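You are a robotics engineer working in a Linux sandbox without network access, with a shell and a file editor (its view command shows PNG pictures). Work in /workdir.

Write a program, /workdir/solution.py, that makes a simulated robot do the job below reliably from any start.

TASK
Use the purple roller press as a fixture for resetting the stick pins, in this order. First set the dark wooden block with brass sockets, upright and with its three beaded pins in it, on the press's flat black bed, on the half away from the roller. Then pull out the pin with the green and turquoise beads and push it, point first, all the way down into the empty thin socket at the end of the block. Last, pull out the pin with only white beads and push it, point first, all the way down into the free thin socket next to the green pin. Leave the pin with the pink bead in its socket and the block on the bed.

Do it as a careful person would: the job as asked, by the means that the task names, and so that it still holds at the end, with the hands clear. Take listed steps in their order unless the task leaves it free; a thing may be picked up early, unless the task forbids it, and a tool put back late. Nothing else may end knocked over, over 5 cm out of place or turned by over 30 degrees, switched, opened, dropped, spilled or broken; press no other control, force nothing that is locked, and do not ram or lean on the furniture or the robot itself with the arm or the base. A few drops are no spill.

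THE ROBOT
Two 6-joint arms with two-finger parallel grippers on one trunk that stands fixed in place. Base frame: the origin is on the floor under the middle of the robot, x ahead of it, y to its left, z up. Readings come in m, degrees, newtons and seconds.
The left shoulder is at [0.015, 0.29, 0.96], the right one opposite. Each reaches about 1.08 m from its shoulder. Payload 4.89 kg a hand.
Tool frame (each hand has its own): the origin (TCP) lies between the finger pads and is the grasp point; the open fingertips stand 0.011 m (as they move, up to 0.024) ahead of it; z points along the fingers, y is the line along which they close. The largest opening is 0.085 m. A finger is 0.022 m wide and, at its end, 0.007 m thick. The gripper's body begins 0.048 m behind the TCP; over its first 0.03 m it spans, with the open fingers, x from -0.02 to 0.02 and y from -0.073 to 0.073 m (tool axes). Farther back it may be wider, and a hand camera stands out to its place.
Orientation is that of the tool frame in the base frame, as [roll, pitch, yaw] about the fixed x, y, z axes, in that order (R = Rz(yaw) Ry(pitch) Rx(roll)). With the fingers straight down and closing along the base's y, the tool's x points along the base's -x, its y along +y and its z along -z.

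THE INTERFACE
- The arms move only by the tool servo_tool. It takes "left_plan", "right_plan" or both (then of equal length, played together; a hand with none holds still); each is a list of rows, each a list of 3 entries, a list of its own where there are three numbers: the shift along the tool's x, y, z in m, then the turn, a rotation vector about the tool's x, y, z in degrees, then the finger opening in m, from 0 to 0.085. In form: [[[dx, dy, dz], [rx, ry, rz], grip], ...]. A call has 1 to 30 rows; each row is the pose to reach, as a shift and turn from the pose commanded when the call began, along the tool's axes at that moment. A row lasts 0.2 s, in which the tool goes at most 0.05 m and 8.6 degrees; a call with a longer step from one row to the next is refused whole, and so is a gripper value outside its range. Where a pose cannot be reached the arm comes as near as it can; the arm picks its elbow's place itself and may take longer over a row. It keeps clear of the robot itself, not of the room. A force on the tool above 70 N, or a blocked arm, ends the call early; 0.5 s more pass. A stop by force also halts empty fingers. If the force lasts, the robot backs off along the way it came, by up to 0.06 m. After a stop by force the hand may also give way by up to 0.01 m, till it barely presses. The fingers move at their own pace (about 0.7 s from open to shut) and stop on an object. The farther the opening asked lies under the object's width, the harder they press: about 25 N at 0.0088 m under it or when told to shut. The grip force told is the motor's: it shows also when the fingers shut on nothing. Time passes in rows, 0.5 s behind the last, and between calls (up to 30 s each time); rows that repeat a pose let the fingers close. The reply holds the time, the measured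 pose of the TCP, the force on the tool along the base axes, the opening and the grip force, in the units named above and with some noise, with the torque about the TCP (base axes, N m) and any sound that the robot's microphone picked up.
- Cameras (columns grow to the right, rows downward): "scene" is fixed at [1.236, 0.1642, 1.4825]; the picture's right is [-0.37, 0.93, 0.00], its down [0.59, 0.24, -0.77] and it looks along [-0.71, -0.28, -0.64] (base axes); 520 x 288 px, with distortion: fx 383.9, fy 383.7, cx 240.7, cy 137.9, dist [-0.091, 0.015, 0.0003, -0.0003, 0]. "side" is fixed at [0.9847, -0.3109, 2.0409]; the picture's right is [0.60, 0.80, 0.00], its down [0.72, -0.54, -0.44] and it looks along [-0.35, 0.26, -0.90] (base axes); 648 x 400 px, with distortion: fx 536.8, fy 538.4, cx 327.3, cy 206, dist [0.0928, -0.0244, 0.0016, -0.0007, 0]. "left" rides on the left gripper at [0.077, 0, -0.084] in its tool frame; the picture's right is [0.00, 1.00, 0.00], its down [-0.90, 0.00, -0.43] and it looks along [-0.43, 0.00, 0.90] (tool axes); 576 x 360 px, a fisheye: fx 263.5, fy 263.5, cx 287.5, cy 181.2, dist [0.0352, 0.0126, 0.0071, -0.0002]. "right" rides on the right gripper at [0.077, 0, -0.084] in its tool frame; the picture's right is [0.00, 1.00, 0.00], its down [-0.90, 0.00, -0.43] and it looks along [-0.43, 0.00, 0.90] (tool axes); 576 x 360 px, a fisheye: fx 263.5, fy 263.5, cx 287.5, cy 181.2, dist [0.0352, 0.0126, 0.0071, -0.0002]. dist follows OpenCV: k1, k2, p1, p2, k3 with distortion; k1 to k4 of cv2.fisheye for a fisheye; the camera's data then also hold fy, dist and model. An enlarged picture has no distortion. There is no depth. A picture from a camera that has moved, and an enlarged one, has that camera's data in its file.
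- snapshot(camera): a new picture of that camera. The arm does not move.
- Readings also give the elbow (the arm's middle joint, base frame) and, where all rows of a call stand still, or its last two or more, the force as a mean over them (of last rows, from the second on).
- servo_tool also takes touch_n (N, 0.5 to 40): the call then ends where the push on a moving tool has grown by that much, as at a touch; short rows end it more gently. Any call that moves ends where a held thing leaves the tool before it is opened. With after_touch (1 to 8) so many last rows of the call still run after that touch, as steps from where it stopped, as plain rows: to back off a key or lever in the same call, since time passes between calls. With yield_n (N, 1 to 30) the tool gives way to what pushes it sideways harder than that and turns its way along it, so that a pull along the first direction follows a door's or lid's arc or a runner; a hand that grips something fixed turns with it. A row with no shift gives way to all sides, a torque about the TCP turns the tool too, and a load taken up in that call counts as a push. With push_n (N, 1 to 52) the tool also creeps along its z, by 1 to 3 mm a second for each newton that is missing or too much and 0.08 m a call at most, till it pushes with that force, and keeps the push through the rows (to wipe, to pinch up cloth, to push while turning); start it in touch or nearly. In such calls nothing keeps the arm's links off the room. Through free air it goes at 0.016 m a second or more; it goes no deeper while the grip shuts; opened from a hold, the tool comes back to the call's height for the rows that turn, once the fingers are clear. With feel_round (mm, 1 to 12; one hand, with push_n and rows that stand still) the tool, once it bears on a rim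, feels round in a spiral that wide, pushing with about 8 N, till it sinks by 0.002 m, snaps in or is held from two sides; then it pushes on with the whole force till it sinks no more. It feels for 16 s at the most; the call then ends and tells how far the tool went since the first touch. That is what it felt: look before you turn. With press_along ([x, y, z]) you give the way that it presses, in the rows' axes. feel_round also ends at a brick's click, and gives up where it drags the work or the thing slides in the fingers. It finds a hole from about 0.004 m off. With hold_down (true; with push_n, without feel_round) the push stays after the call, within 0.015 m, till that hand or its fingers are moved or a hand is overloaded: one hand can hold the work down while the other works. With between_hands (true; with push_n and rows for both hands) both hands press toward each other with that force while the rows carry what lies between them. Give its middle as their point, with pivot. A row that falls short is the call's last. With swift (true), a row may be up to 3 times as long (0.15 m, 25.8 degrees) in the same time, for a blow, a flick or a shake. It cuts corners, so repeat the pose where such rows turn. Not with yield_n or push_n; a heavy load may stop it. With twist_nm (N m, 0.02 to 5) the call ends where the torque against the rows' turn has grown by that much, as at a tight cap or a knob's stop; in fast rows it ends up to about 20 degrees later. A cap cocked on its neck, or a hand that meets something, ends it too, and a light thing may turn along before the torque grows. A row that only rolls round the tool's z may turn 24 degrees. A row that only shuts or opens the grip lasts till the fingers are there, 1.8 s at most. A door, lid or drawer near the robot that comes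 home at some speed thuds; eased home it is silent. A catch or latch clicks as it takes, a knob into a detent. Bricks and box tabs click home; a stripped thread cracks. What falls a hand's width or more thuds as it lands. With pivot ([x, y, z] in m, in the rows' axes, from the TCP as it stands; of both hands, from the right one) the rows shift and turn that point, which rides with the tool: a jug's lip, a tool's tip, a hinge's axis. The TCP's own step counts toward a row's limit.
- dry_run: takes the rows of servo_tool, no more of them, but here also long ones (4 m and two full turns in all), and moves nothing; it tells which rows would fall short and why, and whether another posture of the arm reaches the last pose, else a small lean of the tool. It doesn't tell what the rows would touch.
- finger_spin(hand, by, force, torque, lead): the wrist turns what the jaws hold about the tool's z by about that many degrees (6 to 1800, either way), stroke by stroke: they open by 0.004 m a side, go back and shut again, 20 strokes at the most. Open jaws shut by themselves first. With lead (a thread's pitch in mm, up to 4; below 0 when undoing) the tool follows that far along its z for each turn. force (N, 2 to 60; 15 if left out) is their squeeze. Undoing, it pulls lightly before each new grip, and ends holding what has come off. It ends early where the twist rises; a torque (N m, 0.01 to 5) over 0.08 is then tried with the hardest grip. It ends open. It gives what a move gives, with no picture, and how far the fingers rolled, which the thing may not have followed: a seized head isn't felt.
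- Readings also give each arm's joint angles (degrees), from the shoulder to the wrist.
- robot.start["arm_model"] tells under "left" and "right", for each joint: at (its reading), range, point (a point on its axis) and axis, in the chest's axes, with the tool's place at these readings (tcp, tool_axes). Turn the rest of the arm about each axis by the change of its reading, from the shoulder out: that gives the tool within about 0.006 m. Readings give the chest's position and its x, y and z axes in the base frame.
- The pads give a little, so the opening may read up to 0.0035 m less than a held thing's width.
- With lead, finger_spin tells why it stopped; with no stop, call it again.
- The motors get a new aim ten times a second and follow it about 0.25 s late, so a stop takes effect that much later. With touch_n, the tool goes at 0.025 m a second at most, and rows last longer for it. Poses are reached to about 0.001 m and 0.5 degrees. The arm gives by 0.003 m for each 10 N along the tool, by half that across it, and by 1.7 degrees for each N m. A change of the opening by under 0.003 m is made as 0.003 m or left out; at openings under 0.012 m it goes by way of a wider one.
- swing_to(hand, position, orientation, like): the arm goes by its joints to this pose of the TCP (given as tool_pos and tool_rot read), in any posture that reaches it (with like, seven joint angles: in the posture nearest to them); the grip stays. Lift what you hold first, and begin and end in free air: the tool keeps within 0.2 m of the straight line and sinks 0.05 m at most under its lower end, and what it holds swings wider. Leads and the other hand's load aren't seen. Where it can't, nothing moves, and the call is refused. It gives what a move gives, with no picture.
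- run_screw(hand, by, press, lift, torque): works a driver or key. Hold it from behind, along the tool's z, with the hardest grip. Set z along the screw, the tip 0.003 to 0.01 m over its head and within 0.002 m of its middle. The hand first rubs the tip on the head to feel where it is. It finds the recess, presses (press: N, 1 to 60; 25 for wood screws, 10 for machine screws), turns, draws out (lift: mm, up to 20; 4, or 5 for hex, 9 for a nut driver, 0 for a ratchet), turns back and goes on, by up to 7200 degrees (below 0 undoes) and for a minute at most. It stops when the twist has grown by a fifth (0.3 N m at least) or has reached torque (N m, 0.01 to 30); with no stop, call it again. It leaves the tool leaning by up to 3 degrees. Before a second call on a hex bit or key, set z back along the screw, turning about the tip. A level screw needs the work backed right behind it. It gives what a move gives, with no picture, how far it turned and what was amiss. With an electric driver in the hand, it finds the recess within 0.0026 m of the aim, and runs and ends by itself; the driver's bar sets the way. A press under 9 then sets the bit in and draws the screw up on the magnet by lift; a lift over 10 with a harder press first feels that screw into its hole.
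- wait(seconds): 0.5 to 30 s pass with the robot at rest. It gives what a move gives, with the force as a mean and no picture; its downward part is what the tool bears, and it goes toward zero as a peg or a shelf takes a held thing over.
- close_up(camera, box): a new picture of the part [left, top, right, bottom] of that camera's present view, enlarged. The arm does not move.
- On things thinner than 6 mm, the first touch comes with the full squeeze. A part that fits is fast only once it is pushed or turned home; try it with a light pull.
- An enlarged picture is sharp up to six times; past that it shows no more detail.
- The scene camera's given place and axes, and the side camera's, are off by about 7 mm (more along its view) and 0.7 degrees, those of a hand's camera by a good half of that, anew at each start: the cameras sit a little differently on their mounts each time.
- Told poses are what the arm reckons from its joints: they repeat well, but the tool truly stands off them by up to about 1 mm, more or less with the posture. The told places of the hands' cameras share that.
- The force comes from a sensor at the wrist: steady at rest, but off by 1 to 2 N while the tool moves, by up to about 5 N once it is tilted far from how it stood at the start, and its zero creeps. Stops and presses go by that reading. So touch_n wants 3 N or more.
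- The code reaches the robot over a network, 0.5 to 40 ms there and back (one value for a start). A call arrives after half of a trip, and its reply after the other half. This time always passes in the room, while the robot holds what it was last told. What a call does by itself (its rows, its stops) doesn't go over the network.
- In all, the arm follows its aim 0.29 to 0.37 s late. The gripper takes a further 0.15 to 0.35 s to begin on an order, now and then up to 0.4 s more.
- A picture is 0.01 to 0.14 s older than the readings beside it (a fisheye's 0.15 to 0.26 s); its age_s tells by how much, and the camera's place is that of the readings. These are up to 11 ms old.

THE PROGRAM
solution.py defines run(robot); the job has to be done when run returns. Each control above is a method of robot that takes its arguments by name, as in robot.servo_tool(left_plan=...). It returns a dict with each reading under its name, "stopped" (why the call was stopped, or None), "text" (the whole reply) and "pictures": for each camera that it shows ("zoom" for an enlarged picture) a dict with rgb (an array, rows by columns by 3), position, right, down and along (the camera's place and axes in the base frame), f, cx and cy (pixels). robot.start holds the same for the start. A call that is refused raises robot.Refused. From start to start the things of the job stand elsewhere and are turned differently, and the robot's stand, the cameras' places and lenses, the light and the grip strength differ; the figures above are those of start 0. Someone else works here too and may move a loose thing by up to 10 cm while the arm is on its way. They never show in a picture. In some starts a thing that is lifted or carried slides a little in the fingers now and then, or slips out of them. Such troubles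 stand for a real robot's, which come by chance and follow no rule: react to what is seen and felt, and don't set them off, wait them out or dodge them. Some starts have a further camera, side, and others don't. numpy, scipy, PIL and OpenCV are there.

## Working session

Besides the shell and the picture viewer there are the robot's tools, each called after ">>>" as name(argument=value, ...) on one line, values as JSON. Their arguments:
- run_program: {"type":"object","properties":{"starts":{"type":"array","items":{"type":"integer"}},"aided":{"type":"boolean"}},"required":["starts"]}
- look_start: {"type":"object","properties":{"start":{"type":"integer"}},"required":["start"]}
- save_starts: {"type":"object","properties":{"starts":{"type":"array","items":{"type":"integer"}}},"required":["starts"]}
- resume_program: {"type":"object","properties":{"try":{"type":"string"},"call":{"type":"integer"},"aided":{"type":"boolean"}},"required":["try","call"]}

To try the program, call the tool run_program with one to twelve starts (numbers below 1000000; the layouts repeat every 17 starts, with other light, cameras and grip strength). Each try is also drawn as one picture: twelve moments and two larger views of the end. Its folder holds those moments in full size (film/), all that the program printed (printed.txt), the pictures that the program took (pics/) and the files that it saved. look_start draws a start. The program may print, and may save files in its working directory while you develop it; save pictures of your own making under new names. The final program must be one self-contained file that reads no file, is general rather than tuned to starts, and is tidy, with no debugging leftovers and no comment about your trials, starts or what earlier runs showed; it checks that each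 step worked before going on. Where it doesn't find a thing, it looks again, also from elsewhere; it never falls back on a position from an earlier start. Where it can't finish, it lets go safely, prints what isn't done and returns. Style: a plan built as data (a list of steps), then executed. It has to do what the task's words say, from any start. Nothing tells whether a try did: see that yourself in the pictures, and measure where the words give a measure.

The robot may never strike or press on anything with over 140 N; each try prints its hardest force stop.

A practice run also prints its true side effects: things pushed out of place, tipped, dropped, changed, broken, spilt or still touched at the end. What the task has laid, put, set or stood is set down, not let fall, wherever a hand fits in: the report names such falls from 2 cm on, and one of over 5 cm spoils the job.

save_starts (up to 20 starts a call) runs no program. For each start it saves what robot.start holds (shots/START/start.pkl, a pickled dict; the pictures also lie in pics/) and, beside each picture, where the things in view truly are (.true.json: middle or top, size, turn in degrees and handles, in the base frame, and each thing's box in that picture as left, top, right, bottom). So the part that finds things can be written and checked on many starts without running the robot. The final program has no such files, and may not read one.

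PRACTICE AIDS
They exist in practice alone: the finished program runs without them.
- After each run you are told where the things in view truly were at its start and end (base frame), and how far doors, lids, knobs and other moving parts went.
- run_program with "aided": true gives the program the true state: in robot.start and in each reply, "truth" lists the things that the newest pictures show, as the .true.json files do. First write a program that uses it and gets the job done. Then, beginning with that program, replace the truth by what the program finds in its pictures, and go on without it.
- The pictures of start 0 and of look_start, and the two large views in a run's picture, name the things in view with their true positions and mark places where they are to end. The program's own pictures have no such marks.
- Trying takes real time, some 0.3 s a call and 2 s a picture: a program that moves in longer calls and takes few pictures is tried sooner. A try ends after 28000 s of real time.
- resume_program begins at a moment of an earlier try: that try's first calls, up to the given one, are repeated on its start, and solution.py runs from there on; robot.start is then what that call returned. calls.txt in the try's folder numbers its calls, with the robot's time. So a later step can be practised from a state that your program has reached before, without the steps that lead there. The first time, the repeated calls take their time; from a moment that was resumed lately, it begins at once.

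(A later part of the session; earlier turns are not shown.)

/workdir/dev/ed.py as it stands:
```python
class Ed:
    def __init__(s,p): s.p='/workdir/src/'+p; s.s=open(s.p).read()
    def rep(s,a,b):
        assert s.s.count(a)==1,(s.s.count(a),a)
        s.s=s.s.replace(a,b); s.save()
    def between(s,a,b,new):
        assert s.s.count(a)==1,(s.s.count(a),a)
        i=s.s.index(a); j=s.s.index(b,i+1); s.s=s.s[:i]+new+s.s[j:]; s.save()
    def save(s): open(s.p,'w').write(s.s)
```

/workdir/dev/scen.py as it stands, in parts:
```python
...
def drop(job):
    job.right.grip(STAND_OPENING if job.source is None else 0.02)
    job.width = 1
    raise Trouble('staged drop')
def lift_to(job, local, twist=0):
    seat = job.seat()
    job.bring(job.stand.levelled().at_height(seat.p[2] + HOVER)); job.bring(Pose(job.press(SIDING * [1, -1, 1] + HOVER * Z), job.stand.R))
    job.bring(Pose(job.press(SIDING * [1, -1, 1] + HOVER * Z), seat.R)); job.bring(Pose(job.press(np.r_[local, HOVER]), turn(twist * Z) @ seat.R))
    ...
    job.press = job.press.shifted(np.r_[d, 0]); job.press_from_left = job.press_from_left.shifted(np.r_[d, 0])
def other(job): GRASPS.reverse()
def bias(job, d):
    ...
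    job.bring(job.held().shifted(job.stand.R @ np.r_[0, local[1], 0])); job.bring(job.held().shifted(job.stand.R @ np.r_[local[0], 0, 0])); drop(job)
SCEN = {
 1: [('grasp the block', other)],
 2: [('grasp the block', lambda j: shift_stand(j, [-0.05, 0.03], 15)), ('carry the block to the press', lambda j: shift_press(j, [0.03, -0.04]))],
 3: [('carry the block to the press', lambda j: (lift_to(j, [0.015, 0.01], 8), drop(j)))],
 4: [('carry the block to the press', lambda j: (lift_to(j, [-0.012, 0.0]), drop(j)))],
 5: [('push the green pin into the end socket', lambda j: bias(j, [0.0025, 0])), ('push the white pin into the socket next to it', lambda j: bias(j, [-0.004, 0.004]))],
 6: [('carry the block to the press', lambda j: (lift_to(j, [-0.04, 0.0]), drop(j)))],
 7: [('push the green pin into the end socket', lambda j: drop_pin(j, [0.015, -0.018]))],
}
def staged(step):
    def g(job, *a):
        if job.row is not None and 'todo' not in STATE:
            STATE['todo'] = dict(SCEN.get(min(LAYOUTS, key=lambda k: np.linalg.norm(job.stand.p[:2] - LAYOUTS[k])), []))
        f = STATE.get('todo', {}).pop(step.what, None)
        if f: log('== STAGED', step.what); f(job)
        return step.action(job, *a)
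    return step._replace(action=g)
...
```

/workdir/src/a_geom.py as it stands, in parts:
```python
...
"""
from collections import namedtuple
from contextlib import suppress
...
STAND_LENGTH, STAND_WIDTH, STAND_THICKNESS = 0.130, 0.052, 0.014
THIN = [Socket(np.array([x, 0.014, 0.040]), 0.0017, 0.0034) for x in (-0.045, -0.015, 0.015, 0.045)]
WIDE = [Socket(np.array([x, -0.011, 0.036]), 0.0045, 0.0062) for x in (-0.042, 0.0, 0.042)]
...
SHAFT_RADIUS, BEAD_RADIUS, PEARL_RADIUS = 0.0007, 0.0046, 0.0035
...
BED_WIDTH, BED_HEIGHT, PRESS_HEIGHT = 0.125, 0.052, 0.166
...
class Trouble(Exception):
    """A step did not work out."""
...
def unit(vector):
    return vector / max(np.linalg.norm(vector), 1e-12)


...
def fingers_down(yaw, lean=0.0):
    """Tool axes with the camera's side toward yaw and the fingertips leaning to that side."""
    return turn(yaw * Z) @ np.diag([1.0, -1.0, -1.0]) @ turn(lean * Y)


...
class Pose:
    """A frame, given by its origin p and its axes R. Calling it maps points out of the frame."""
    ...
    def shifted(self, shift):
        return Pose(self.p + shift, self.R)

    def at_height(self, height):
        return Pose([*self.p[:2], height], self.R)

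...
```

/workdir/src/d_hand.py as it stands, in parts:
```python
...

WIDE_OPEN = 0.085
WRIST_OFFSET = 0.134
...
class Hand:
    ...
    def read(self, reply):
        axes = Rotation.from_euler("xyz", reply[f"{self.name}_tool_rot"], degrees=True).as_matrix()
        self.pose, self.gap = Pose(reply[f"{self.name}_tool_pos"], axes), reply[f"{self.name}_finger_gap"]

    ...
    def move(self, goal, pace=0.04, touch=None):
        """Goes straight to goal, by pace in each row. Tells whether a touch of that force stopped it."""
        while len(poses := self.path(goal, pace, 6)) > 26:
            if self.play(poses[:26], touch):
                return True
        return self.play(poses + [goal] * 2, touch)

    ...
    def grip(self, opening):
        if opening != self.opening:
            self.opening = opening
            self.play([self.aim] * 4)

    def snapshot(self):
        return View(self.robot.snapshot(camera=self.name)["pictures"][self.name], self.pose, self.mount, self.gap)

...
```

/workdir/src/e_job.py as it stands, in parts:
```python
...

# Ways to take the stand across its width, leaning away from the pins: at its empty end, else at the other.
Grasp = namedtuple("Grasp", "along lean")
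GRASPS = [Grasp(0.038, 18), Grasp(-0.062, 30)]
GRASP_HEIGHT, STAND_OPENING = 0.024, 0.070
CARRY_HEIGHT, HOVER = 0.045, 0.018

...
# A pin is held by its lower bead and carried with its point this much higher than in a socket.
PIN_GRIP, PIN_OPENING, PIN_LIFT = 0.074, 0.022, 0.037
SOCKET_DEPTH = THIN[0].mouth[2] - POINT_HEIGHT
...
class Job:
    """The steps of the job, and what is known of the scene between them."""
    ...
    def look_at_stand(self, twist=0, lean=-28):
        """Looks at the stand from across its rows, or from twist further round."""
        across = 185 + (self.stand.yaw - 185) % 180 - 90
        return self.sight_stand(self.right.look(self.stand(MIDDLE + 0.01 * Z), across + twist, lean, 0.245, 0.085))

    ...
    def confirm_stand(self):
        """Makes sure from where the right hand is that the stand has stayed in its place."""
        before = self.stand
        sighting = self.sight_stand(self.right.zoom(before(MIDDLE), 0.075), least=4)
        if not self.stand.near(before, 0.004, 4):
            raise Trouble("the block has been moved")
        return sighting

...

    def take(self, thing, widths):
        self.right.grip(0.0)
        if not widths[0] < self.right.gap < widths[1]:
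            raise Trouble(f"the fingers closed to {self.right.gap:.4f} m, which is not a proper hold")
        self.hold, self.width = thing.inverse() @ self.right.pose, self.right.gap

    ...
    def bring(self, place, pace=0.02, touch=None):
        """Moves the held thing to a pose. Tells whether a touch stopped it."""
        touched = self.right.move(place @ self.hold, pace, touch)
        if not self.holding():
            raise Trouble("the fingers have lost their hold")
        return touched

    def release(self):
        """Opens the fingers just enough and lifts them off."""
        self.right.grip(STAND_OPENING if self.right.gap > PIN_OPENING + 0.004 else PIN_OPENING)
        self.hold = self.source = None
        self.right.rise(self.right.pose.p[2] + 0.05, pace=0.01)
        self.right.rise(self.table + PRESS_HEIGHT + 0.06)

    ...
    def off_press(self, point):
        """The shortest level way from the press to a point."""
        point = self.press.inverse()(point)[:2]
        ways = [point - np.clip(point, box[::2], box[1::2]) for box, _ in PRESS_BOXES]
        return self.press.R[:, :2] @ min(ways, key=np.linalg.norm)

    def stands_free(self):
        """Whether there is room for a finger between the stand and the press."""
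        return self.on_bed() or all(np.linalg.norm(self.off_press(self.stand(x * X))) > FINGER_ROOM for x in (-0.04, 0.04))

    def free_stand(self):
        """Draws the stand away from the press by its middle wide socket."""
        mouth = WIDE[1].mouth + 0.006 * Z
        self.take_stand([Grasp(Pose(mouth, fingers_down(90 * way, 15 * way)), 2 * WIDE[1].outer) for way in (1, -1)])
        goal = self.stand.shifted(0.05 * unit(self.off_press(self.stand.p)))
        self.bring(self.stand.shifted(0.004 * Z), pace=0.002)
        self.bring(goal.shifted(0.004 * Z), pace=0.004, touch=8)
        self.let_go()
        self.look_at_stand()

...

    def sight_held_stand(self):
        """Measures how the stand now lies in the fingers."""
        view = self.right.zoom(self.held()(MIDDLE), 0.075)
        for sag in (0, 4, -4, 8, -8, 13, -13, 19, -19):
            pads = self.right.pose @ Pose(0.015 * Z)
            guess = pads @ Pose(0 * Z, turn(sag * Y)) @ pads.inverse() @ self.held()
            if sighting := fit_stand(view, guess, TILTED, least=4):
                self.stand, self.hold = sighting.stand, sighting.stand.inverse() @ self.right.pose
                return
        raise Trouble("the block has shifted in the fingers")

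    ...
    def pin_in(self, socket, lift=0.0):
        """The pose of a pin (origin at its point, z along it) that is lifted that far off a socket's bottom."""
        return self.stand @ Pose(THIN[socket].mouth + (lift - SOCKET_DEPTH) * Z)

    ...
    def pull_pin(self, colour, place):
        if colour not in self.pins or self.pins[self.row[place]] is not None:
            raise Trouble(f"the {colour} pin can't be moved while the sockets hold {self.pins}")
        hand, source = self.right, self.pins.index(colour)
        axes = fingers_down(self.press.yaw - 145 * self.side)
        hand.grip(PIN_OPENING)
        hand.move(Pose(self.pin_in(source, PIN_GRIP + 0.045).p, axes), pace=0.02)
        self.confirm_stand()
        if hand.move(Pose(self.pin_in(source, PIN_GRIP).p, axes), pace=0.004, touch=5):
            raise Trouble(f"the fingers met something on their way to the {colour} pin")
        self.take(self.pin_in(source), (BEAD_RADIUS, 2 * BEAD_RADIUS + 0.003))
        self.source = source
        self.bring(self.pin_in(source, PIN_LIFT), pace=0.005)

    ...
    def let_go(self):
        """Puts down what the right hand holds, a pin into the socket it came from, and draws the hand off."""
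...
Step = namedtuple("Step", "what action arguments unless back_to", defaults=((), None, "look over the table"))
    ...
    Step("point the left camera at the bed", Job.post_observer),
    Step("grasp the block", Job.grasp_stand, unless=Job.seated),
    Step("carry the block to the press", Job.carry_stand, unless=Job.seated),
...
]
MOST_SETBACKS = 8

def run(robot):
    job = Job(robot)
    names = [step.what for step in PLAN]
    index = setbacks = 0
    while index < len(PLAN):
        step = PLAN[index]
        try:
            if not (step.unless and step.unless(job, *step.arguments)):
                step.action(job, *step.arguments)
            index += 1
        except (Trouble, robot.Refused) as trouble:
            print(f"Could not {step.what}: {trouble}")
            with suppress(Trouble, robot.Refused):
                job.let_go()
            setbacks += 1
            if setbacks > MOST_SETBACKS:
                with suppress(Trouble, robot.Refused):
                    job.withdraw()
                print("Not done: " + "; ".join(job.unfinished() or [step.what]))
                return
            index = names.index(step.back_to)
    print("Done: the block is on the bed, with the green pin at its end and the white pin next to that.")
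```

```bash
cd /workdir/dev; python3 - <<'EOF'
from ed import Ed
e=Ed('e_job.py')
e.between('# Ways to take the stand across','CARRY_HEIGHT, HOVER','''# Ways to take the stand, all leaning away from the pins: across its empty end, else across the other
# (as the place along it and the lean), and by its middle wide socket where the press leaves no room for a finger.
END_GRASPS, GRASP_HEIGHT = [(0.038, 18), (-0.062, 30)], 0.024
SOCKET_GRASP, FINGER_ROOM = Pose(WIDE[1].mouth + 0.006 * Z, fingers_down(90, 15)), 0.062
''')
e.rep('''PIN_GRIP, PIN_OPENING, PIN_LIFT = 0.074, 0.022, 0.037''','''PIN_GRIP, PIN_LIFT = 0.074, 0.037''')
e.between('    def free_stand(self):','    def sight_held_stand','''    def take_stand(self, holds, width):
        """Takes the stand in the first of these holds that the arm can reach."""
        hand = self.right
        for hold in holds:
            ready = self.stand @ hold.shifted([*0.2 * hold.p[:2], 0.09])
            above = Pose(ready.p, fingers_down(ready.yaw)).at_height(self.table + PRESS_HEIGHT + 0.03)
            if all(map(hand.reaches, (above, ready, self.stand @ hold))):
                break
        else:
            raise Trouble("the block is out of reach")
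        hand.move(above)
        hand.open_for(width)
        hand.move(ready, pace=0.02)
        self.confirm_stand()
        if hand.move(self.stand @ hold, pace=0.005, touch=6):
            raise Trouble("the hand met something on its way to the block")
        self.confirm_stand()
        self.take(self.stand, width)

    def free_stand(self):
        self.take_stand([SOCKET_GRASP], 2 * WIDE[1].outer)
        raised = self.stand.shifted(0.004 * Z)
        self.bring(raised, pace=0.002)
        self.bring(raised.shifted(0.05 * unit(self.off_press(raised.p))), pace=0.004, touch=8)
        self.let_go()
        self.look_at_stand()
        if not self.stands_free():
            raise Trouble("the block is still too near the press")

    def grasp_stand(self):
        end = np.sign(THIN[self.row[0]].mouth[0])
        self.take_stand([Pose([end * along, 0, GRASP_HEIGHT], fingers_down(180 if end * along > 0 else 0, lean))
                         for along, lean in END_GRASPS], STAND_WIDTH)

''')
e.rep('''    def take(self, thing, widths):
        self.right.grip(0.0)
        if not widths[0] < self.right.gap < widths[1]:''','''    def take(self, thing, width):
        """Shuts the fingers on a thing of that pose and width."""
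        self.right.grip(0.0)
        if not width - 0.0046 < self.right.gap < width + 0.003:''')
e.rep('self.take(self.pin_in(source), (BEAD_RADIUS, 2 * BEAD_RADIUS + 0.003))','self.take(self.pin_in(source), 2 * BEAD_RADIUS)')
e.rep('self.right.grip(STAND_OPENING if self.right.gap > PIN_OPENING + 0.004 else PIN_OPENING)','self.right.open_for(self.right.gap)')
e.rep('hand.grip(PIN_OPENING)','hand.open_for(2 * BEAD_RADIUS)')
e.rep('''    Step("grasp the block",''','''    Step("draw the block clear of the press", Job.free_stand, unless=Job.stands_free),
    Step("grasp the block",''')
e.rep('MOST_SETBACKS = 8','TRIES_PER_STEP = 5')
e.rep('''    index = setbacks = 0
''','''    index, failures = 0, Counter()
''')
e.rep('''            setbacks += 1
            if setbacks > MOST_SETBACKS:''','''            failures[index] += 1
            if failures[index] == TRIES_PER_STEP:''')
e=Ed('a_geom.py')
e.rep('from collections import namedtuple','from collections import Counter, namedtuple')
e=Ed('d_hand.py')
e.rep('WIDE_OPEN = 0.085','WIDE_OPEN, HALF_OPEN, AJAR = 0.085, 0.070, 0.022')
e.rep('''    def snapshot(self):''','''    def open_for(self, width):
        self.grip(HALF_OPEN if width > AJAR + 0.004 else AJAR)

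    def snapshot(self):''')
s=open('scen.py').read()
s=s.replace('STAND_OPENING','HALF_OPEN').replace('GRASPS.reverse()','END_GRASPS.pop(0)')
i=s.index('SCEN = {'); j=s.index('def staged')
s=s[:i]+'''SCEN = {
 15: [('grasp the block', other)],
 9: [('grasp the block', other)],
 4: [('carry the block to the press', lambda j: (lift_to(j, [-0.012, 0.0]), drop(j)))],
 6: [('carry the block to the press', lambda j: (lift_to(j, [-0.04, 0.0]), drop(j)))],
 7: [('carry the block to the press', lambda j: (lift_to(j, [-0.03, 0.0]), drop(j)))],
 3: [('carry the block to the press', lambda j: (lift_to(j, [-0.062, 0.0]), drop(j)))],
}
'''+s[j:]
open('scen.py','w').write(s)
EOF
./build.sh dev/hook.py dev/scen.py
```

```text
1187 solution.py
```

>>> run_program(starts=[3,4,6,7,9,15], aided=true)

```text
start 3: the program ran to its end; ended at 355 s after 254 calls; force stops 0; side effects: none; picture: runs/012_start3/film.png
truly, at the start (base frame, m): stick pin stand middle [0.767, -0.121, 0.78], turned -110.0 degrees; bed of the roller press top [0.664, 0.137, 0.812], turned -45.0 degrees; beaded stick pin middle [0.776, -0.141, 0.812], turned -110.0 degrees; narrow socket of the pin stand top [0.765, -0.168, 0.774], turned -110.0 degrees; beaded stick pin middle [0.796, -0.084, 0.812], turned -110.0 degrees; narrow socket of the pin stand top [0.775, -0.14, 0.774], turned -110.0 degrees; spray bottle trigger middle [0.441, 0.241, 0.985], turned to -0.0 degrees (shut 0.0, open 20.0); spray bottle middle [0.431, 0.276, 0.895], turned 105.0 degrees; sprung roller yoke middle [0.73, 0.203, 0.853], slid to -0.0 (shut 0.0, open 0.009); sponge middle [0.495, 0.142, 0.776]; press bed middle [0.672, 0.145, 0.806], slid to 0.0 (shut 0.0, open 0.165); press roller middle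 [0.73, 0.203, 0.832], turned to -0.0 degrees (shut 0.0, open 360.0); roller press middle [0.732, 0.202, 0.843], turned -45.0 degrees; press crank middle [0.814, 0.12, 0.833], turned to 0.0 degrees (shut 0.0, open 360.0); chain-nose pliers middle [0.579, 0.428, 0.764], turned 37.0 degrees; beaded stick pin middle [0.786, -0.112, 0.812], turned -110.0 degrees
truly, at the end (base frame, m): stick pin stand middle [0.641, 0.113, 0.832], turned -45.0 degrees; bed of the roller press top [0.664, 0.137, 0.812], turned -45.0 degrees; beaded stick pin middle [0.684, 0.093, 0.864], turned -105.0 degrees; narrow socket of the pin stand top [0.683, 0.092, 0.826], turned -45.0 degrees; beaded stick pin middle [0.662, 0.111, 0.864], turned -2.0 degrees; narrow socket of the pin stand top [0.661, 0.113, 0.826], turned -45.0 degrees; spray bottle trigger middle [0.441, 0.241, 0.985], turned to -0.0 degrees (shut 0.0, open 20.0); beaded stick pin middle [0.638, 0.134, 0.864], turned -48.0 degrees; sprung roller yoke middle [0.73, 0.203, 0.853], slid to -0.0 (shut 0.0, open 0.009); spray bottle middle [0.431, 0.276, 0.895], turned 105.0 degrees; press roller middle [0.73, 0.203, 0.832], turned to 0.0 degrees (shut 0.0, open 360.0); press bed middle [0.672, 0.145, 0.806], slid to 0.0 (shut 0.0, open 0.165); roller press middle [0.732, 0.202, 0.843], turned -45.0 degrees; press crank middle [0.814, 0.119, 0.833], turned to 0.2 degrees (shut 0.0, open 360.0); sponge middle [0.495, 0.142, 0.776]; chain-nose pliers middle [0.579, 0.428, 0.764], turned 37.0 degrees
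truly, parts that move: spray bottle trigger turns from 0 (shut) to 20 (open) degrees: -0 at the start, -0 to -0 on the way, -0 at the end; sprung roller yoke slides from 0 (shut) to 9 (open) mm: -0 at the start, -0 to -0 on the way, -0 at the end; press bed slides from 0 (shut) to 165 (open) mm: 0 at the start, 0 to 0 on the way, 0 at the end; press roller turns from 0 (shut) to 360 (open) degrees: -0 at the start, -0 to -0 on the way, 0 at the end; press crank turns from 0 (shut) to 360 (open) degrees: 0 at the start, 0 to 0.2 on the way, 0.2 at the end; pliers arm turns from 0 (shut) to 26 (open) degrees: -0 at the start, -0 to -0 on the way, -0 at the end
Could not carry the block to the press: staged drop
Could not carry the block to the press: stopped in row 5 (right hand): the held thing left the tool; the commanded pose is now the
Could not carry the block to the press: stopped in row 5 (right hand): the held thing left the tool; the commanded pose is now the
Done: the block is on the bed, with the green pin at its end and the white pin next to that.

start 4: the program ran to its end; ended at 266 s after 212 calls; force stops 0; side effects: pin stand tipped; stick pin tipped; stick pin was pushed out of place; pin stand was dropped, not set down; picture: runs/012_start4/film.png
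truly, at the start (base frame, m): stick pin stand middle [0.709, -0.172, 0.78], turned 76.0 degrees; bed of the roller press top [0.628, 0.102, 0.812], turned -45.0 degrees; beaded stick pin middle [0.697, -0.154, 0.812], turned 76.0 degrees; narrow socket of the pin stand top [0.706, -0.125, 0.774], turned 76.0 degrees; beaded stick pin middle [0.683, -0.212, 0.812], turned 76.0 degrees; narrow socket of the pin stand top [0.699, -0.154, 0.774], turned 76.0 degrees; spray bottle trigger middle [0.405, 0.205, 0.985], turned to -0.0 degrees (shut 0.0, open 20.0); sprung roller yoke middle [0.695, 0.168, 0.853], slid to -0.0 (shut 0.0, open 0.009); press roller middle [0.695, 0.168, 0.832], turned to -0.0 degrees (shut 0.0, open 360.0); press bed middle [0.637, 0.11, 0.806], slid to 0.0 (shut 0.0, open 0.165); roller press middle [0.696, 0.167, 0.843], turned -45.0 degrees; press crank middle [0.779, 0.084, 0.833], turned to 0.0 degrees (shut 0.0, open 360.0); spray bottle middle [0.396, 0.241, 0.895], turned 105.0 degrees; sponge middle [0.46, 0.106, 0.776]; beaded stick pin middle [0.69, -0.183, 0.812], turned 76.0 degrees; chain-nose pliers middle [0.544, 0.393, 0.764], turned 37.0 degrees
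truly, at the end (base frame, m): stick pin stand middle [0.545, 0.02, 0.786], turned -60.0 degrees; bed of the roller press top [0.628, 0.102, 0.812], turned -45.0 degrees; beaded stick pin middle [0.55, -0.021, 0.766], turned -11.0 degrees; narrow socket of the pin stand top [0.573, -0.016, 0.8], turned -60.0 degrees; beaded stick pin middle [0.494, 0.047, 0.769], turned -31.0 degrees; narrow socket of the pin stand top [0.558, 0.01, 0.8], turned -60.0 degrees; tip cap middle [1.086, -0.112, 0.827], turned 13.0 degrees; nozzle cap middle [1.086, -0.112, 0.819], turned 13.0 degrees; glass bead middle [0.964, -0.19, 0.77], turned -37.0 degrees; glass bead middle [0.943, -0.202, 0.77], turned 114.0 degrees; glass bead middle [0.952, -0.185, 0.768], turned -45.0 degrees; glass bead middle [0.939, -0.188, 0.768], turned -45.0 degrees; glass bead middle [0.955, -0.2, 0.768], turned -45.0 degrees; glass bead middle [0.943, -0.215, 0.77], turned 56.0 degrees; glass bead middle [0.978, -0.208, 0.77], turned 83.0 degrees; glass bead middle [0.976, -0.195, 0.768], turned -45.0 degrees
truly, parts that move: spray bottle trigger turns from 0 (shut) to 20 (open) degrees: -0 at the start, -0 to -0 on the way, -0 at the end; sprung roller yoke slides from 0 (shut) to 9 (open) mm: -0 at the start, -0 to -0 on the way, -0 at the end; press roller turns from 0 (shut) to 360 (open) degrees: -0 at the start, -0 to -0 on the way, -0 at the end; press bed slides from 0 (shut) to 165 (open) mm: 0 at the start, 0 to 0 on the way, 0 at the end; press crank turns from 0 (shut) to 360 (open) degrees: 0 at the start, 0 to 0 on the way, 0 at the end; pliers arm turns from 0 (shut) to 26 (open) degrees: -0 at the start, -0 to -0 on the way, -0 at the end
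Could not carry the block to the press: staged drop
Could not find the block: the block is not to be seen
Could not find the block: the block is not to be seen
Could not find the block: the block is not to be seen
Could not find the block: the block is not to be seen
Could not find the block: the block is not to be seen
Not done: the block on the free half of the bed; the green pin in the end socket; the white pin next to the green one

start 6: the program ran to its end; ended at 318 s after 251 calls; force stops 0; side effects: none; picture: runs/012_start6/film.png
truly, at the start (base frame, m): stick pin stand middle [0.879, -0.258, 0.78], turned 100.0 degrees; bed of the roller press top [0.699, 0.102, 0.812], turned -45.0 degrees; beaded stick pin middle [0.861, -0.246, 0.812], turned 100.0 degrees; narrow socket of the pin stand top [0.858, -0.216, 0.774], turned 100.0 degrees; beaded stick pin middle [0.871, -0.305, 0.812], turned 100.0 degrees; narrow socket of the pin stand top [0.863, -0.245, 0.774], turned 100.0 degrees; spray bottle trigger middle [0.476, 0.205, 0.985], turned to -0.0 degrees (shut 0.0, open 20.0); spray bottle middle [0.467, 0.241, 0.895], turned 105.0 degrees; sponge middle [0.53, 0.106, 0.776]; press bed middle [0.708, 0.11, 0.806], slid to 0.0 (shut 0.0, open 0.165); beaded stick pin middle [0.866, -0.275, 0.812], turned 100.0 degrees; sprung roller yoke middle [0.766, 0.168, 0.853], slid to -0.0 (shut 0.0, open 0.009); press roller middle [0.766, 0.168, 0.832], turned to -0.0 degrees (shut 0.0, open 360.0); roller press middle [0.767, 0.167, 0.843], turned -45.0 degrees; rubber stamp middle [0.919, -0.353, 0.774], turned -45.0 degrees; press crank middle [0.849, 0.084, 0.833], turned to 0.0 degrees (shut 0.0, open 360.0)
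truly, at the end (base frame, m): stick pin stand middle [0.675, 0.078, 0.832], turned -45.0 degrees; bed of the roller press top [0.699, 0.102, 0.812], turned -45.0 degrees; beaded stick pin middle [0.717, 0.058, 0.864], turned 33.0 degrees; narrow socket of the pin stand top [0.717, 0.056, 0.826], turned -45.0 degrees; beaded stick pin middle [0.55, 0.123, 0.797], turned -121.0 degrees; narrow socket of the pin stand top [0.696, 0.078, 0.826], turned -45.0 degrees; spray bottle trigger middle [0.476, 0.205, 0.985], turned to -0.0 degrees (shut 0.0, open 20.0); beaded stick pin middle [0.676, 0.099, 0.864], turned 89.0 degrees; sprung roller yoke middle [0.766, 0.168, 0.853], slid to -0.0 (shut 0.0, open 0.009); spray bottle middle [0.467, 0.241, 0.895], turned 105.0 degrees; press roller middle [0.766, 0.168, 0.832], turned to -0.0 degrees (shut 0.0, open 360.0); press bed middle [0.708, 0.11, 0.806], slid to 0.0 (shut 0.0, open 0.165); roller press middle [0.767, 0.167, 0.843], turned -45.0 degrees; press crank middle [0.849, 0.084, 0.833], turned to 0.0 degrees (shut 0.0, open 360.0); sponge middle [0.53, 0.106, 0.776]; chain-nose pliers middle [0.614, 0.393, 0.764], turned 37.0 degrees
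truly, parts that move: spray bottle trigger turns from 0 (shut) to 20 (open) degrees: -0 at the start, -0 to -0 on the way, -0 at the end; press bed slides from 0 (shut) to 165 (open) mm: 0 at the start, 0 to 0 on the way, 0 at the end; sprung roller yoke slides from 0 (shut) to 9 (open) mm: -0 at the start, -0 to -0 on the way, -0 at the end; press roller turns from 0 (shut) to 360 (open) degrees: -0 at the start, -0 to -0 on the way, -0 at the end; press crank turns from 0 (shut) to 360 (open) degrees: 0 at the start, 0 to 0 on the way, 0 at the end; pliers arm turns from 0 (shut) to 26 (open) degrees: -0 at the start, -0 to -0 on the way, -0 at the end
Could not carry the block to the press: staged drop
Could not pull out the white pin: the white pin can't be moved while the sockets hold [None, 'pink', None, 'green']
Could not pull out the white pin: the white pin can't be moved while the sockets hold [None, 'pink', None, 'green']
Could not pull out the white pin: the white pin can't be moved while the sockets hold [None, 'pink', None, 'green']
Could not pull out the white pin: the white pin can't be moved while the sockets hold [None, 'pink', None, 'green']
Could not pull out the white pin: the white pin can't be moved while the sockets hold [None, 'pink', None, 'green']
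Not done: the white pin next to the green one

start 7: the program ran to its end; ended at 280 s after 191 calls; force stops 0; side effects: none; picture: runs/012_start7/film.png
truly, at the start (base frame, m): stick pin stand middle [0.695, 0.004, 0.78], turned -122.0 degrees; bed of the roller press top [0.664, 0.207, 0.812], turned -45.0 degrees; beaded stick pin middle [0.7, -0.017, 0.812], turned -122.0 degrees; narrow socket of the pin stand top [0.683, -0.042, 0.774], turned -122.0 degrees; beaded stick pin middle [0.732, 0.033, 0.812], turned -122.0 degrees; narrow socket of the pin stand top [0.699, -0.017, 0.774], turned -122.0 degrees; sprung roller yoke middle [0.73, 0.274, 0.853], slid to -0.0 (shut 0.0, open 0.009); spray bottle trigger middle [0.441, 0.311, 0.985], turned to -0.0 degrees (shut 0.0, open 20.0); press roller middle [0.73, 0.274, 0.832], turned to -0.0 degrees (shut 0.0, open 360.0); press bed middle [0.672, 0.216, 0.806], slid to 0.0 (shut 0.0, open 0.165); roller press middle [0.732, 0.272, 0.843], turned -45.0 degrees; spray bottle middle [0.431, 0.346, 0.895], turned 105.0 degrees; press crank middle [0.814, 0.19, 0.833], turned to 0.0 degrees (shut 0.0, open 360.0); sponge middle [0.495, 0.212, 0.776]; chain-nose pliers middle [0.579, 0.499, 0.764], turned 37.0 degrees; pliers arm middle [0.551, 0.51, 0.764], turned to -0.0 degrees (shut 0.0, open 26.0)
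truly, at the end (base frame, m): stick pin stand middle [0.64, 0.183, 0.832], turned -45.0 degrees; bed of the roller press top [0.664, 0.207, 0.812], turned -45.0 degrees; beaded stick pin middle [0.682, 0.16, 0.864], turned 34.0 degrees; narrow socket of the pin stand top [0.682, 0.162, 0.826], turned -45.0 degrees; beaded stick pin middle [0.659, 0.182, 0.864], turned -55.0 degrees; narrow socket of the pin stand top [0.661, 0.183, 0.826], turned -45.0 degrees; spray bottle trigger middle [0.441, 0.311, 0.985], turned to -0.0 degrees (shut 0.0, open 20.0); beaded stick pin middle [0.638, 0.202, 0.864], turned -38.0 degrees; sprung roller yoke middle [0.73, 0.274, 0.853], slid to -0.0 (shut 0.0, open 0.009); spray bottle middle [0.431, 0.346, 0.895], turned 105.0 degrees; press roller middle [0.73, 0.274, 0.832], turned to -0.0 degrees (shut 0.0, open 360.0); press bed middle [0.672, 0.216, 0.806], slid to -0.0 (shut 0.0, open 0.165); roller press middle [0.732, 0.272, 0.843], turned -45.0 degrees; press crank middle [0.814, 0.19, 0.833], turned to -0.0 degrees (shut 0.0, open 360.0); sponge middle [0.495, 0.212, 0.776]; chain-nose pliers middle [0.579, 0.499, 0.764], turned 37.0 degrees
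truly, parts that move: sprung roller yoke slides from 0 (shut) to 9 (open) mm: -0 at the start, -0 to -0 on the way, -0 at the end; spray bottle trigger turns from 0 (shut) to 20 (open) degrees: -0 at the start, -0 to -0 on the way, -0 at the end; press roller turns from 0 (shut) to 360 (open) degrees: -0 at the start, -0 to -0 on the way, -0 at the end; press bed slides from 0 (shut) to 165 (open) mm: 0 at the start, 0 to 0 on the way, -0 at the end; press crank turns from 0 (shut) to 360 (open) degrees: 0 at the start, 0 to 0 on the way, -0 at the end; pliers arm turns from 0 (shut) to 26 (open) degrees: -0 at the start, -0 to -0 on the way, -0 at the end
Could not carry the block to the press: staged drop
Done: the block is on the bed, with the green pin at its end and the white pin next to that.

start 9: the program ran to its end; ended at 168 s after 123 calls; force stops 0; side effects: none; picture: runs/012_start9/film.png
truly, at the start (base frame, m): stick pin stand middle [0.674, -0.152, 0.78], turned 145.0 degrees; bed of the roller press top [0.593, 0.137, 0.812], turned -45.0 degrees; beaded stick pin middle [0.653, -0.156, 0.812], turned 145.0 degrees; narrow socket of the pin stand top [0.629, -0.137, 0.774], turned 145.0 degrees; beaded stick pin middle [0.701, -0.191, 0.812], turned 145.0 degrees; narrow socket of the pin stand top [0.654, -0.155, 0.774], turned 145.0 degrees; spray bottle trigger middle [0.366, 0.24, 0.985], turned to -0.0 degrees (shut 0.0, open 20.0); sprung roller yoke middle [0.66, 0.203, 0.853], slid to -0.0 (shut 0.0, open 0.009); beaded stick pin middle [0.677, -0.174, 0.812], turned 145.0 degrees; press bed middle [0.602, 0.145, 0.806], slid to 0.0 (shut 0.0, open 0.165); press roller middle [0.66, 0.203, 0.832], turned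 to -0.0 degrees (shut 0.0, open 360.0); roller press middle [0.661, 0.202, 0.843], turned -45.0 degrees; press crank middle [0.743, 0.119, 0.833], turned to 0.0 degrees (shut 0.0, open 360.0); sponge middle [0.424, 0.141, 0.776]; spray bottle middle [0.361, 0.277, 0.895], turned 97.0 degrees; rubber stamp middle [0.813, -0.318, 0.774], turned -45.0 degrees
truly, at the end (base frame, m): stick pin stand middle [0.57, 0.112, 0.832], turned 135.0 degrees; bed of the roller press top [0.593, 0.137, 0.812], turned -45.0 degrees; beaded stick pin middle [0.528, 0.136, 0.864], turned 134.0 degrees; narrow socket of the pin stand top [0.528, 0.134, 0.826], turned 135.0 degrees; beaded stick pin middle [0.55, 0.112, 0.864], turned 133.0 degrees; narrow socket of the pin stand top [0.549, 0.113, 0.826], turned 135.0 degrees; spray bottle trigger middle [0.366, 0.24, 0.985], turned to -0.0 degrees (shut 0.0, open 20.0); beaded stick pin middle [0.57, 0.09, 0.864], turned 135.0 degrees; sprung roller yoke middle [0.66, 0.203, 0.853], slid to -0.0 (shut 0.0, open 0.009); spray bottle middle [0.361, 0.277, 0.895], turned 97.0 degrees; press roller middle [0.66, 0.203, 0.832], turned to -0.0 degrees (shut 0.0, open 360.0); press bed middle [0.602, 0.145, 0.806], slid to 0.0 (shut 0.0, open 0.165); roller press middle [0.661, 0.202, 0.843], turned -45.0 degrees; press crank middle [0.743, 0.119, 0.833], turned to 0.0 degrees (shut 0.0, open 360.0); sponge middle [0.424, 0.141, 0.776]; chain-nose pliers middle [0.508, 0.428, 0.764], turned 37.0 degrees
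truly, parts that move: spray bottle trigger turns from 0 (shut) to 20 (open) degrees: -0 at the start, -0 to -0 on the way, -0 at the end; sprung roller yoke slides from 0 (shut) to 9 (open) mm: -0 at the start, -0 to -0 on the way, -0 at the end; press bed slides from 0 (shut) to 165 (open) mm: 0 at the start, 0 to 0 on the way, 0 at the end; press roller turns from 0 (shut) to 360 (open) degrees: -0 at the start, -0 to -0 on the way, -0 at the end; press crank turns from 0 (shut) to 360 (open) degrees: 0 at the start, 0 to 0 on the way, 0 at the end; pliers arm turns from 0 (shut) to 26 (open) degrees: -0 at the start, -0 to -0 on the way, -0 at the end
Done: the block is on the bed, with the green pin at its end and the white pin next to that.

start 15: the program ran to its end; ended at 176 s after 124 calls; force stops 0; side effects: none; picture: runs/012_start15/film.png
truly, at the start (base frame, m): stick pin stand middle [0.665, -0.101, 0.78], turned -29.0 degrees; bed of the roller press top [0.664, 0.208, 0.812], turned -45.0 degrees; beaded stick pin middle [0.686, -0.094, 0.812], turned -29.0 degrees; narrow socket of the pin stand top [0.712, -0.11, 0.774], turned -29.0 degrees; beaded stick pin middle [0.634, -0.065, 0.812], turned -29.0 degrees; narrow socket of the pin stand top [0.685, -0.096, 0.774], turned -29.0 degrees; spray bottle trigger middle [0.441, 0.311, 0.985], turned to -0.0 degrees (shut 0.0, open 20.0); spray bottle middle [0.431, 0.347, 0.895], turned 105.0 degrees; sponge middle [0.495, 0.212, 0.776]; press bed middle [0.672, 0.216, 0.806], slid to 0.0 (shut 0.0, open 0.165); sprung roller yoke middle [0.73, 0.274, 0.853], slid to -0.0 (shut 0.0, open 0.009); press roller middle [0.73, 0.274, 0.832], turned to -0.0 degrees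 (shut 0.0, open 360.0); roller press middle [0.732, 0.273, 0.843], turned -45.0 degrees; beaded stick pin middle [0.659, -0.08, 0.812], turned -29.0 degrees; press crank middle [0.814, 0.19, 0.833], turned to 0.0 degrees (shut 0.0, open 360.0); chain-nose pliers middle [0.579, 0.499, 0.764], turned 37.0 degrees
truly, at the end (base frame, m): stick pin stand middle [0.639, 0.185, 0.832], turned 135.0 degrees; bed of the roller press top [0.664, 0.208, 0.812], turned -45.0 degrees; beaded stick pin middle [0.597, 0.205, 0.864], turned 107.0 degrees; narrow socket of the pin stand top [0.598, 0.207, 0.826], turned 135.0 degrees; beaded stick pin middle [0.62, 0.187, 0.864], turned 133.0 degrees; narrow socket of the pin stand top [0.619, 0.186, 0.826], turned 135.0 degrees; spray bottle trigger middle [0.441, 0.311, 0.985], turned to -0.0 degrees (shut 0.0, open 20.0); beaded stick pin middle [0.639, 0.163, 0.864], turned 135.0 degrees; sprung roller yoke middle [0.73, 0.274, 0.853], slid to -0.0 (shut 0.0, open 0.009); spray bottle middle [0.431, 0.347, 0.895], turned 105.0 degrees; press roller middle [0.73, 0.274, 0.832], turned to -0.0 degrees (shut 0.0, open 360.0); press bed middle [0.672, 0.216, 0.806], slid to 0.0 (shut 0.0, open 0.165); roller press middle [0.732, 0.273, 0.843], turned -45.0 degrees; press crank middle [0.814, 0.19, 0.833], turned to 0.0 degrees (shut 0.0, open 360.0); sponge middle [0.495, 0.212, 0.776]; chain-nose pliers middle [0.579, 0.499, 0.764], turned 37.0 degrees
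truly, parts that move: spray bottle trigger turns from 0 (shut) to 20 (open) degrees: -0 at the start, -0 to -0 on the way, -0 at the end; press bed slides from 0 (shut) to 165 (open) mm: 0 at the start, 0 to 0 on the way, 0 at the end; sprung roller yoke slides from 0 (shut) to 9 (open) mm: -0 at the start, -0 to -0 on the way, -0 at the end; press roller turns from 0 (shut) to 360 (open) degrees: -0 at the start, -0 to -0 on the way, -0 at the end; press crank turns from 0 (shut) to 360 (open) degrees: 0 at the start, 0 to 0 on the way, 0 at the end; pliers arm turns from 0 (shut) to 26 (open) degrees: -0 at the start, -0 to -0 on the way, -0 at the end
Done: the block is on the bed, with the green pin at its end and the white pin next to that.
```

```bash
cd /workdir; grep -v "^     head\|^     shaft\|close_up\|snapshot\|fit_\|likely\| l \[" runs/012_start3/log.txt | sed "s/, ('beaded.*//" | cut -c1-170 | awk '/STAGED/{p=1} p' | awk '/== inspect/{exit} {print}' | grep -v "1\.1[0-9]*\] \[" | head -90
```

```text
== STAGED carry the block to the press
  #42 63.9 r [0.7549, -0.1575, 0.8554] [179.9, -18.3, 70.3] F [0.8, -1.1, 1.1] gap 0.0521 
     T [('stick ', [0.767, -0.121, 0.851], -110.0, 0)
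  #43 66.9 r [0.5819, -0.085, 0.8551] [179.9, -18.3, 70.3] F [1.1, 0.3, 1.1] gap 0.0521 
     T [('stick ', [0.594, -0.049, 0.851], -110.0, 0)
  #44 70.1 r [0.6208, -0.0764, 0.855] [179.8, -18.4, 135.5] F [0.9, 1.4, 0.1] gap 0.0521 
     T [('stick ', [0.592, -0.049, 0.848], -45.0, 4)
  #45 72.1 r [0.5928, 0.0106, 0.8547] [179.9, -18.4, 135.9] F [1.0, 0.9, 0.9] gap 0.0521 
     T [('stick ', [0.564, 0.038, 0.847], -44.0, 4)
  #46 74.0 r [0.5928, 0.0105, 0.8547] [179.9, -18.4, 135.9] F [1.3, 1.2, 1.8] gap 0.0703 
     T [('stick ', [0.566, 0.031, 0.78], -43.0, 0)
!! Could not carry the block to the press: staged drop
  #48 76.0 r [0.5928, 0.0107, 0.9048] [179.9, -18.4, 135.9] F [0.6, 1.7, 2.6] gap 0.0703 
  #50 78.0 r [0.5928, 0.0107, 0.9867] [179.9, -18.4, 135.9] F [0.2, 1.1, 2.2] gap 0.0703 
== survey ()
     T [('stick ', [0.566, 0.031, 0.78], -43.0, 0)
     T [('stick ', [0.566, 0.031, 0.78], -43.0, 0)
     T [('stick ', [0.566, 0.031, 0.78], -43.0, 0)
== find_stand ()
  #65 100.2 r [0.5489, 0.0407, 1.0925] [-179.9, 0.2, 179.9] F [0.0, -0.2, 0.0] gap 0.0851 
     T [('stick ', [0.566, 0.031, 0.78], -43.0, 0)
== measure_stand ()
  #68 103.6 r [0.5302, -0.0089, 0.9543] [-179.9, 28.0, -132.8] F [1.3, -0.3, 3.0] gap 0.0851 
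     tell_pins (white, pink, green, None) 0.0s
== find_press ()
  #71 109.6 r [0.6481, 0.1358, 1.0492] [-180.0, 0.0, -132.2] F [0.6, -0.4, -0.4] gap 0.0851 
== post_observer ()
== grasp_stand ()
  #79 119.2 r [0.6007, -0.0005, 0.9569] [179.8, 0.1, 137.2] F [0.5, 0.9, -0.5] gap 0.0851 
  #80 121.0 r [0.6007, -0.0004, 0.9569] [179.8, 0.1, 137.2] F [0.5, 1.3, -0.3] gap 0.0703 
  #81 123.2 r [0.5999, -0.0004, 0.8747] [-179.7, -18.0, 137.0] F [-0.1, 1.7, 2.7] gap 0.0703 
  #83 128.2 r [0.5947, 0.0046, 0.7855] [179.8, -17.8, 137.2] F [-1.0, 1.2, 6.0] gap 0.0703 
  #85 130.4 r [0.5944, 0.0042, 0.7839] [-179.9, -18.2, 137.1] F [-0.1, 1.4, 2.2] gap 0.0521 
     T [('stick ', [0.566, 0.03, 0.78], -43.0, 0)
== carry_stand ()
  #87 133.0 r [0.5943, 0.0043, 0.8531] [-179.9, -18.1, 137.0] F [0.9, 1.3, 0.8] gap 0.0521 
     T [('stick ', [0.566, 0.03, 0.849], -43.0, 0)
  #89 134.6 r [0.6187, -0.0681, 0.8538] [179.8, -17.8, 137.1] F [0.8, 1.7, 2.1] gap 0.0413 stopped in row 5 (right hand): the held thing left the tool; the commanded pose
     T [('stick ', [0.591, -0.016, 0.78], -45.0, 0)
!! Could not carry the block to the press: stopped in row 5 (right hand): the held thing left the tool; the commanded pose is now the measured one
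  #90 136.8 r [0.6188, -0.0682, 0.8537] [179.8, -17.8, 137.1] F [0.5, 1.3, 2.1] gap 0.07 
  #92 138.8 r [0.6184, -0.0683, 0.9039] [179.8, -17.8, 137.1] F [0.0, 1.9, 1.6] gap 0.07 
  #94 140.9 r [0.6179, -0.0684, 0.987] [179.8, -17.8, 137.1] F [0.3, 1.6, 2.1] gap 0.07 
== survey ()
     T [('stick ', [0.591, -0.016, 0.78], -45.0, 0)
     T [('stick ', [0.591, -0.016, 0.78], -45.0, 0)
== find_stand ()
  #109 160.6 r [0.5739, -0.0387, 1.0934] [-179.9, 0.0, 179.9] F [1.1, -0.3, 0.8] gap 0.0851 
== measure_stand ()
  #112 163.7 r [0.5533, -0.0541, 0.9535] [179.7, 27.9, -135.1] F [1.2, -0.7, 3.1] gap 0.0851 
     tell_pins (white, pink, green, None) 0.0s
== find_press ()
  #115 170.0 r [0.6469, 0.136, 1.0492] [180.0, 0.2, -132.1] F [0.0, -0.4, -0.2] gap 0.0851 
     T [('stick ', [0.591, -0.016, 0.78], -45.0, 0)
== post_observer ()
== grasp_stand ()
  #123 179.6 r [0.6242, -0.0477, 0.9568] [-180.0, -0.1, 135.0] F [0.6, 0.5, -0.4] gap 0.0851 
     T [('stick ', [0.591, -0.016, 0.78], -45.0, 0)
  #124 181.2 r [0.6242, -0.0477, 0.9568] [-180.0, -0.1, 135.0] F [0.5, 0.2, -0.7] gap 0.07 
  #125 183.2 r [0.6238, -0.0479, 0.8745] [-179.7, -17.7, 135.1] F [0.0, 1.3, 1.9] gap 0.07 
  #127 188.2 r [0.6194, -0.0429, 0.7848] [179.8, -17.8, 135.3] F [1.2, 1.3, 2.2] gap 0.07 
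  #129 190.2 r [0.6194, -0.0428, 0.7851] [179.8, -17.9, 135.3] F [0.8, 1.6, 2.1] gap 0.0521 
     T [('stick ', [0.592, -0.015, 0.78], -45.0, 0)
== carry_stand ()
  #131 192.6 r [0.6196, -0.0428, 0.8298] [179.8, -18.0, 135.3] F [0.6, 0.5, 2.0] gap 0.0409 stopped in row 5 (right hand): the held thing left the tool; the commanded pos
     T [('stick ', [0.597, -0.021, 0.78], -46.0, 0)
!! Could not carry the block to the press: stopped in row 5 (right hand): the held thing left the tool; the commanded pose is now the measured one
  #132 194.9 r [0.6197, -0.0428, 0.8296] [179.8, -18.0, 135.3] F [0.1, 1.0, 1.8] gap 0.0703 
     T [('stick ', [0.589, -0.029, 0.78], -51.0, 0)
  #134 196.9 r [0.6197, -0.0429, 0.88] [179.8, -18.0, 135.3] F [-0.1, 1.4, 1.1] gap 0.0703 
  #136 199.1 r [0.6195, -0.0428, 0.9868] [179.8, -18.0, 135.3] F [0.2, 1.2, 2.3] gap 0.0703 
== survey ()
     T [('stick ', [0.589, -0.029, 0.78], -51.0, 0)
     T [('stick ', [0.589, -0.029, 0.78], -51.0, 0)
     T [('stick ', [0.589, -0.029, 0.78], -51.0, 0)
== find_stand ()
  #151 220.1 r [0.5751, -0.0123, 1.0929] [180.0, 0.1, -180.0] F [1.3, 0.1, 0.1] gap 0.0851 
     T [('stick ', [0.589, -0.029, 0.78], -51.0, 0)
== measure_stand ()
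  #154 223.3 r [0.5475, -0.0633, 0.9534] [-179.8, 27.8, -140.3] F [1.6, -0.5, 2.4] gap 0.0851 
     tell_pins (white, pink, green, None) 0.1s
== find_press ()
  #157 229.5 r [0.6476, 0.1362, 1.0491] [-179.9, 0.1, -131.8] F [0.3, -0.5, 0.9] gap 0.0851 
     T [('stick ', [0.589, -0.029, 0.78], -51.0, 0)
== post_observer ()
== grasp_stand ()
  #165 239.4 r [0.6182, -0.0639, 0.9565] [-179.9, -0.1, 129.3] F [0.3, 0.8, 0.2] gap 0.0851 
     T [('stick ', [0.589, -0.029, 0.78], -51.0, 0)
  #166 241.2 r [0.6182, -0.0639, 0.9565] [-179.9, -0.1, 129.3] F [0.5, 0.8, -0.2] gap 0.0703 
  #167 243.3 r [0.6186, -0.0644, 0.8747] [-180.0, -17.9, 129.5] F [0.5, 1.1, 2.4] gap 0.0703 
```

```bash
cd /workdir; grep -v "^     head\|^     shaft\|close_up\|snapshot\|likely\| l \[" runs/012_start6/log.txt | cut -c1-230 | grep -B4 "staged drop"; grep -v "^     head\|^     shaft\|close_up\|snapshot\|likely\| l \[" runs/012_start7/log.txt | sed "s/, ('beaded.*//"| cut -c1-170 | awk '/== free_stand/{p=1} p' | awk '/== grasp/{exit} {print}'
```

```text
  #44 74.8 r [0.6452, -0.0094, 0.8546] [179.7, -18.1, 136.0] F [0.6, -0.5, -0.6] gap 0.0521 
     T [('stick ', [0.617, 0.018, 0.848], -44.0, 4), ('beaded', [0.636, 0.021, 0.881], -45.0, 8), ('beaded', [0.594, 0.063, 0.877], -44.0, 7), ('beaded', [0.614, 0.042, 0.879], -44.0, 8), ('roller', [0.767, 0.167, 0.843], -45.0, 0
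  #45 76.7 r [0.6452, -0.0094, 0.8546] [179.7, -18.1, 136.0] F [0.3, -0.3, 0.3] gap 0.0703 
     T [('stick ', [0.62, 0.011, 0.78], -39.0, 0), ('beaded', [0.642, 0.012, 0.812], 43.0, 5), ('beaded', [0.55, 0.123, 0.797], -121.0, 92), ('beaded', [0.619, 0.03, 0.812], 95.0, 4), ('roller', [0.767, 0.167, 0.843], -45.0, 0)]
!! Could not carry the block to the press: staged drop
== free_stand ()
  #79 123.9 r [0.5957, 0.1286, 0.9701] [-179.9, 0.2, 76.1] F [0.3, 0.1, 0.0] gap 0.0852 
  #80 125.9 r [0.582, 0.1193, 0.9553] [-179.9, 0.2, 47.1] F [0.0, 0.1, 0.4] gap 0.0852 
  #81 128.1 r [0.5821, 0.1193, 0.9553] [-179.9, 0.2, 47.1] F [0.2, 0.1, 0.6] gap 0.0221 
  #82 129.9 r [0.582, 0.1195, 0.892] [-179.8, -15.2, 47.0] F [-0.4, -0.4, -0.2] gap 0.0221 
     fit_stand S[0, 1, 2, 3, 4, 5, 6] P[0.5912 0.1297 0.7592] y-43.1 t0.1 0.1s
  #84 134.9 r [0.5838, 0.1219, 0.801] [-179.8, -15.2, 47.0] F [-0.6, -0.2, 0.4] gap 0.0221 
     fit_stand S[0, 1, 2, 3, 4, 5, 6] P[0.5912 0.1298 0.7592] y-43.1 t0.1 0.1s
  #86 136.9 r [0.5838, 0.1219, 0.8011] [-179.8, -15.2, 46.5] F [-0.7, -0.7, 0.5] gap 0.0127 
     T [('stick ', [0.591, 0.129, 0.78], -43.0, 0)
  #87 138.3 r [0.5837, 0.1218, 0.8047] [-179.8, -15.2, 46.5] F [-0.5, -0.3, -1.4] gap 0.0127 
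     T [('stick ', [0.591, 0.129, 0.784], -43.0, 0)
  #88 142.0 r [0.5487, 0.0864, 0.8051] [-179.8, -15.2, 46.5] F [-0.2, -0.4, -1.2] gap 0.0127 
     T [('stick ', [0.556, 0.094, 0.784], -43.0, 0)
  #89 143.5 r [0.5491, 0.0868, 0.801] [-179.8, -15.2, 46.5] F [-0.5, -0.4, 0.7] gap 0.0127 stopped in row 5 (right hand): the force on the tool changed by as much as was 
     T [('stick ', [0.556, 0.094, 0.78], -43.0, 0)
  #90 145.3 r [0.5491, 0.0868, 0.801] [-179.8, -15.2, 46.5] F [-0.5, -0.5, 0.5] gap 0.0221 
  #92 147.5 r [0.549, 0.0866, 0.8509] [-179.8, -15.2, 46.5] F [-0.4, -0.3, -0.4] gap 0.0221 
     T [('stick ', [0.556, 0.094, 0.78], -43.0, 0)
  #94 150.0 r [0.5489, 0.0866, 0.9856] [-179.8, -15.2, 46.5] F [-0.5, -0.5, -0.4] gap 0.0221 
     T [('stick ', [0.556, 0.094, 0.78], -43.0, 0)
  #96 155.9 r [0.5243, 0.0605, 0.9604] [179.9, 21.1, -162.1] F [0.3, -0.5, 0.2] gap 0.0221 
  #97 157.9 r [0.5198, 0.0548, 0.956] [180.0, 28.1, -133.2] F [-0.7, 0.0, 0.2] gap 0.0221 
     fit_stand S[0, 1, 2, 3, 4, 5, 6] P[0.5563 0.0947 0.759 ] y-43.0 t0.2 0.1s
```

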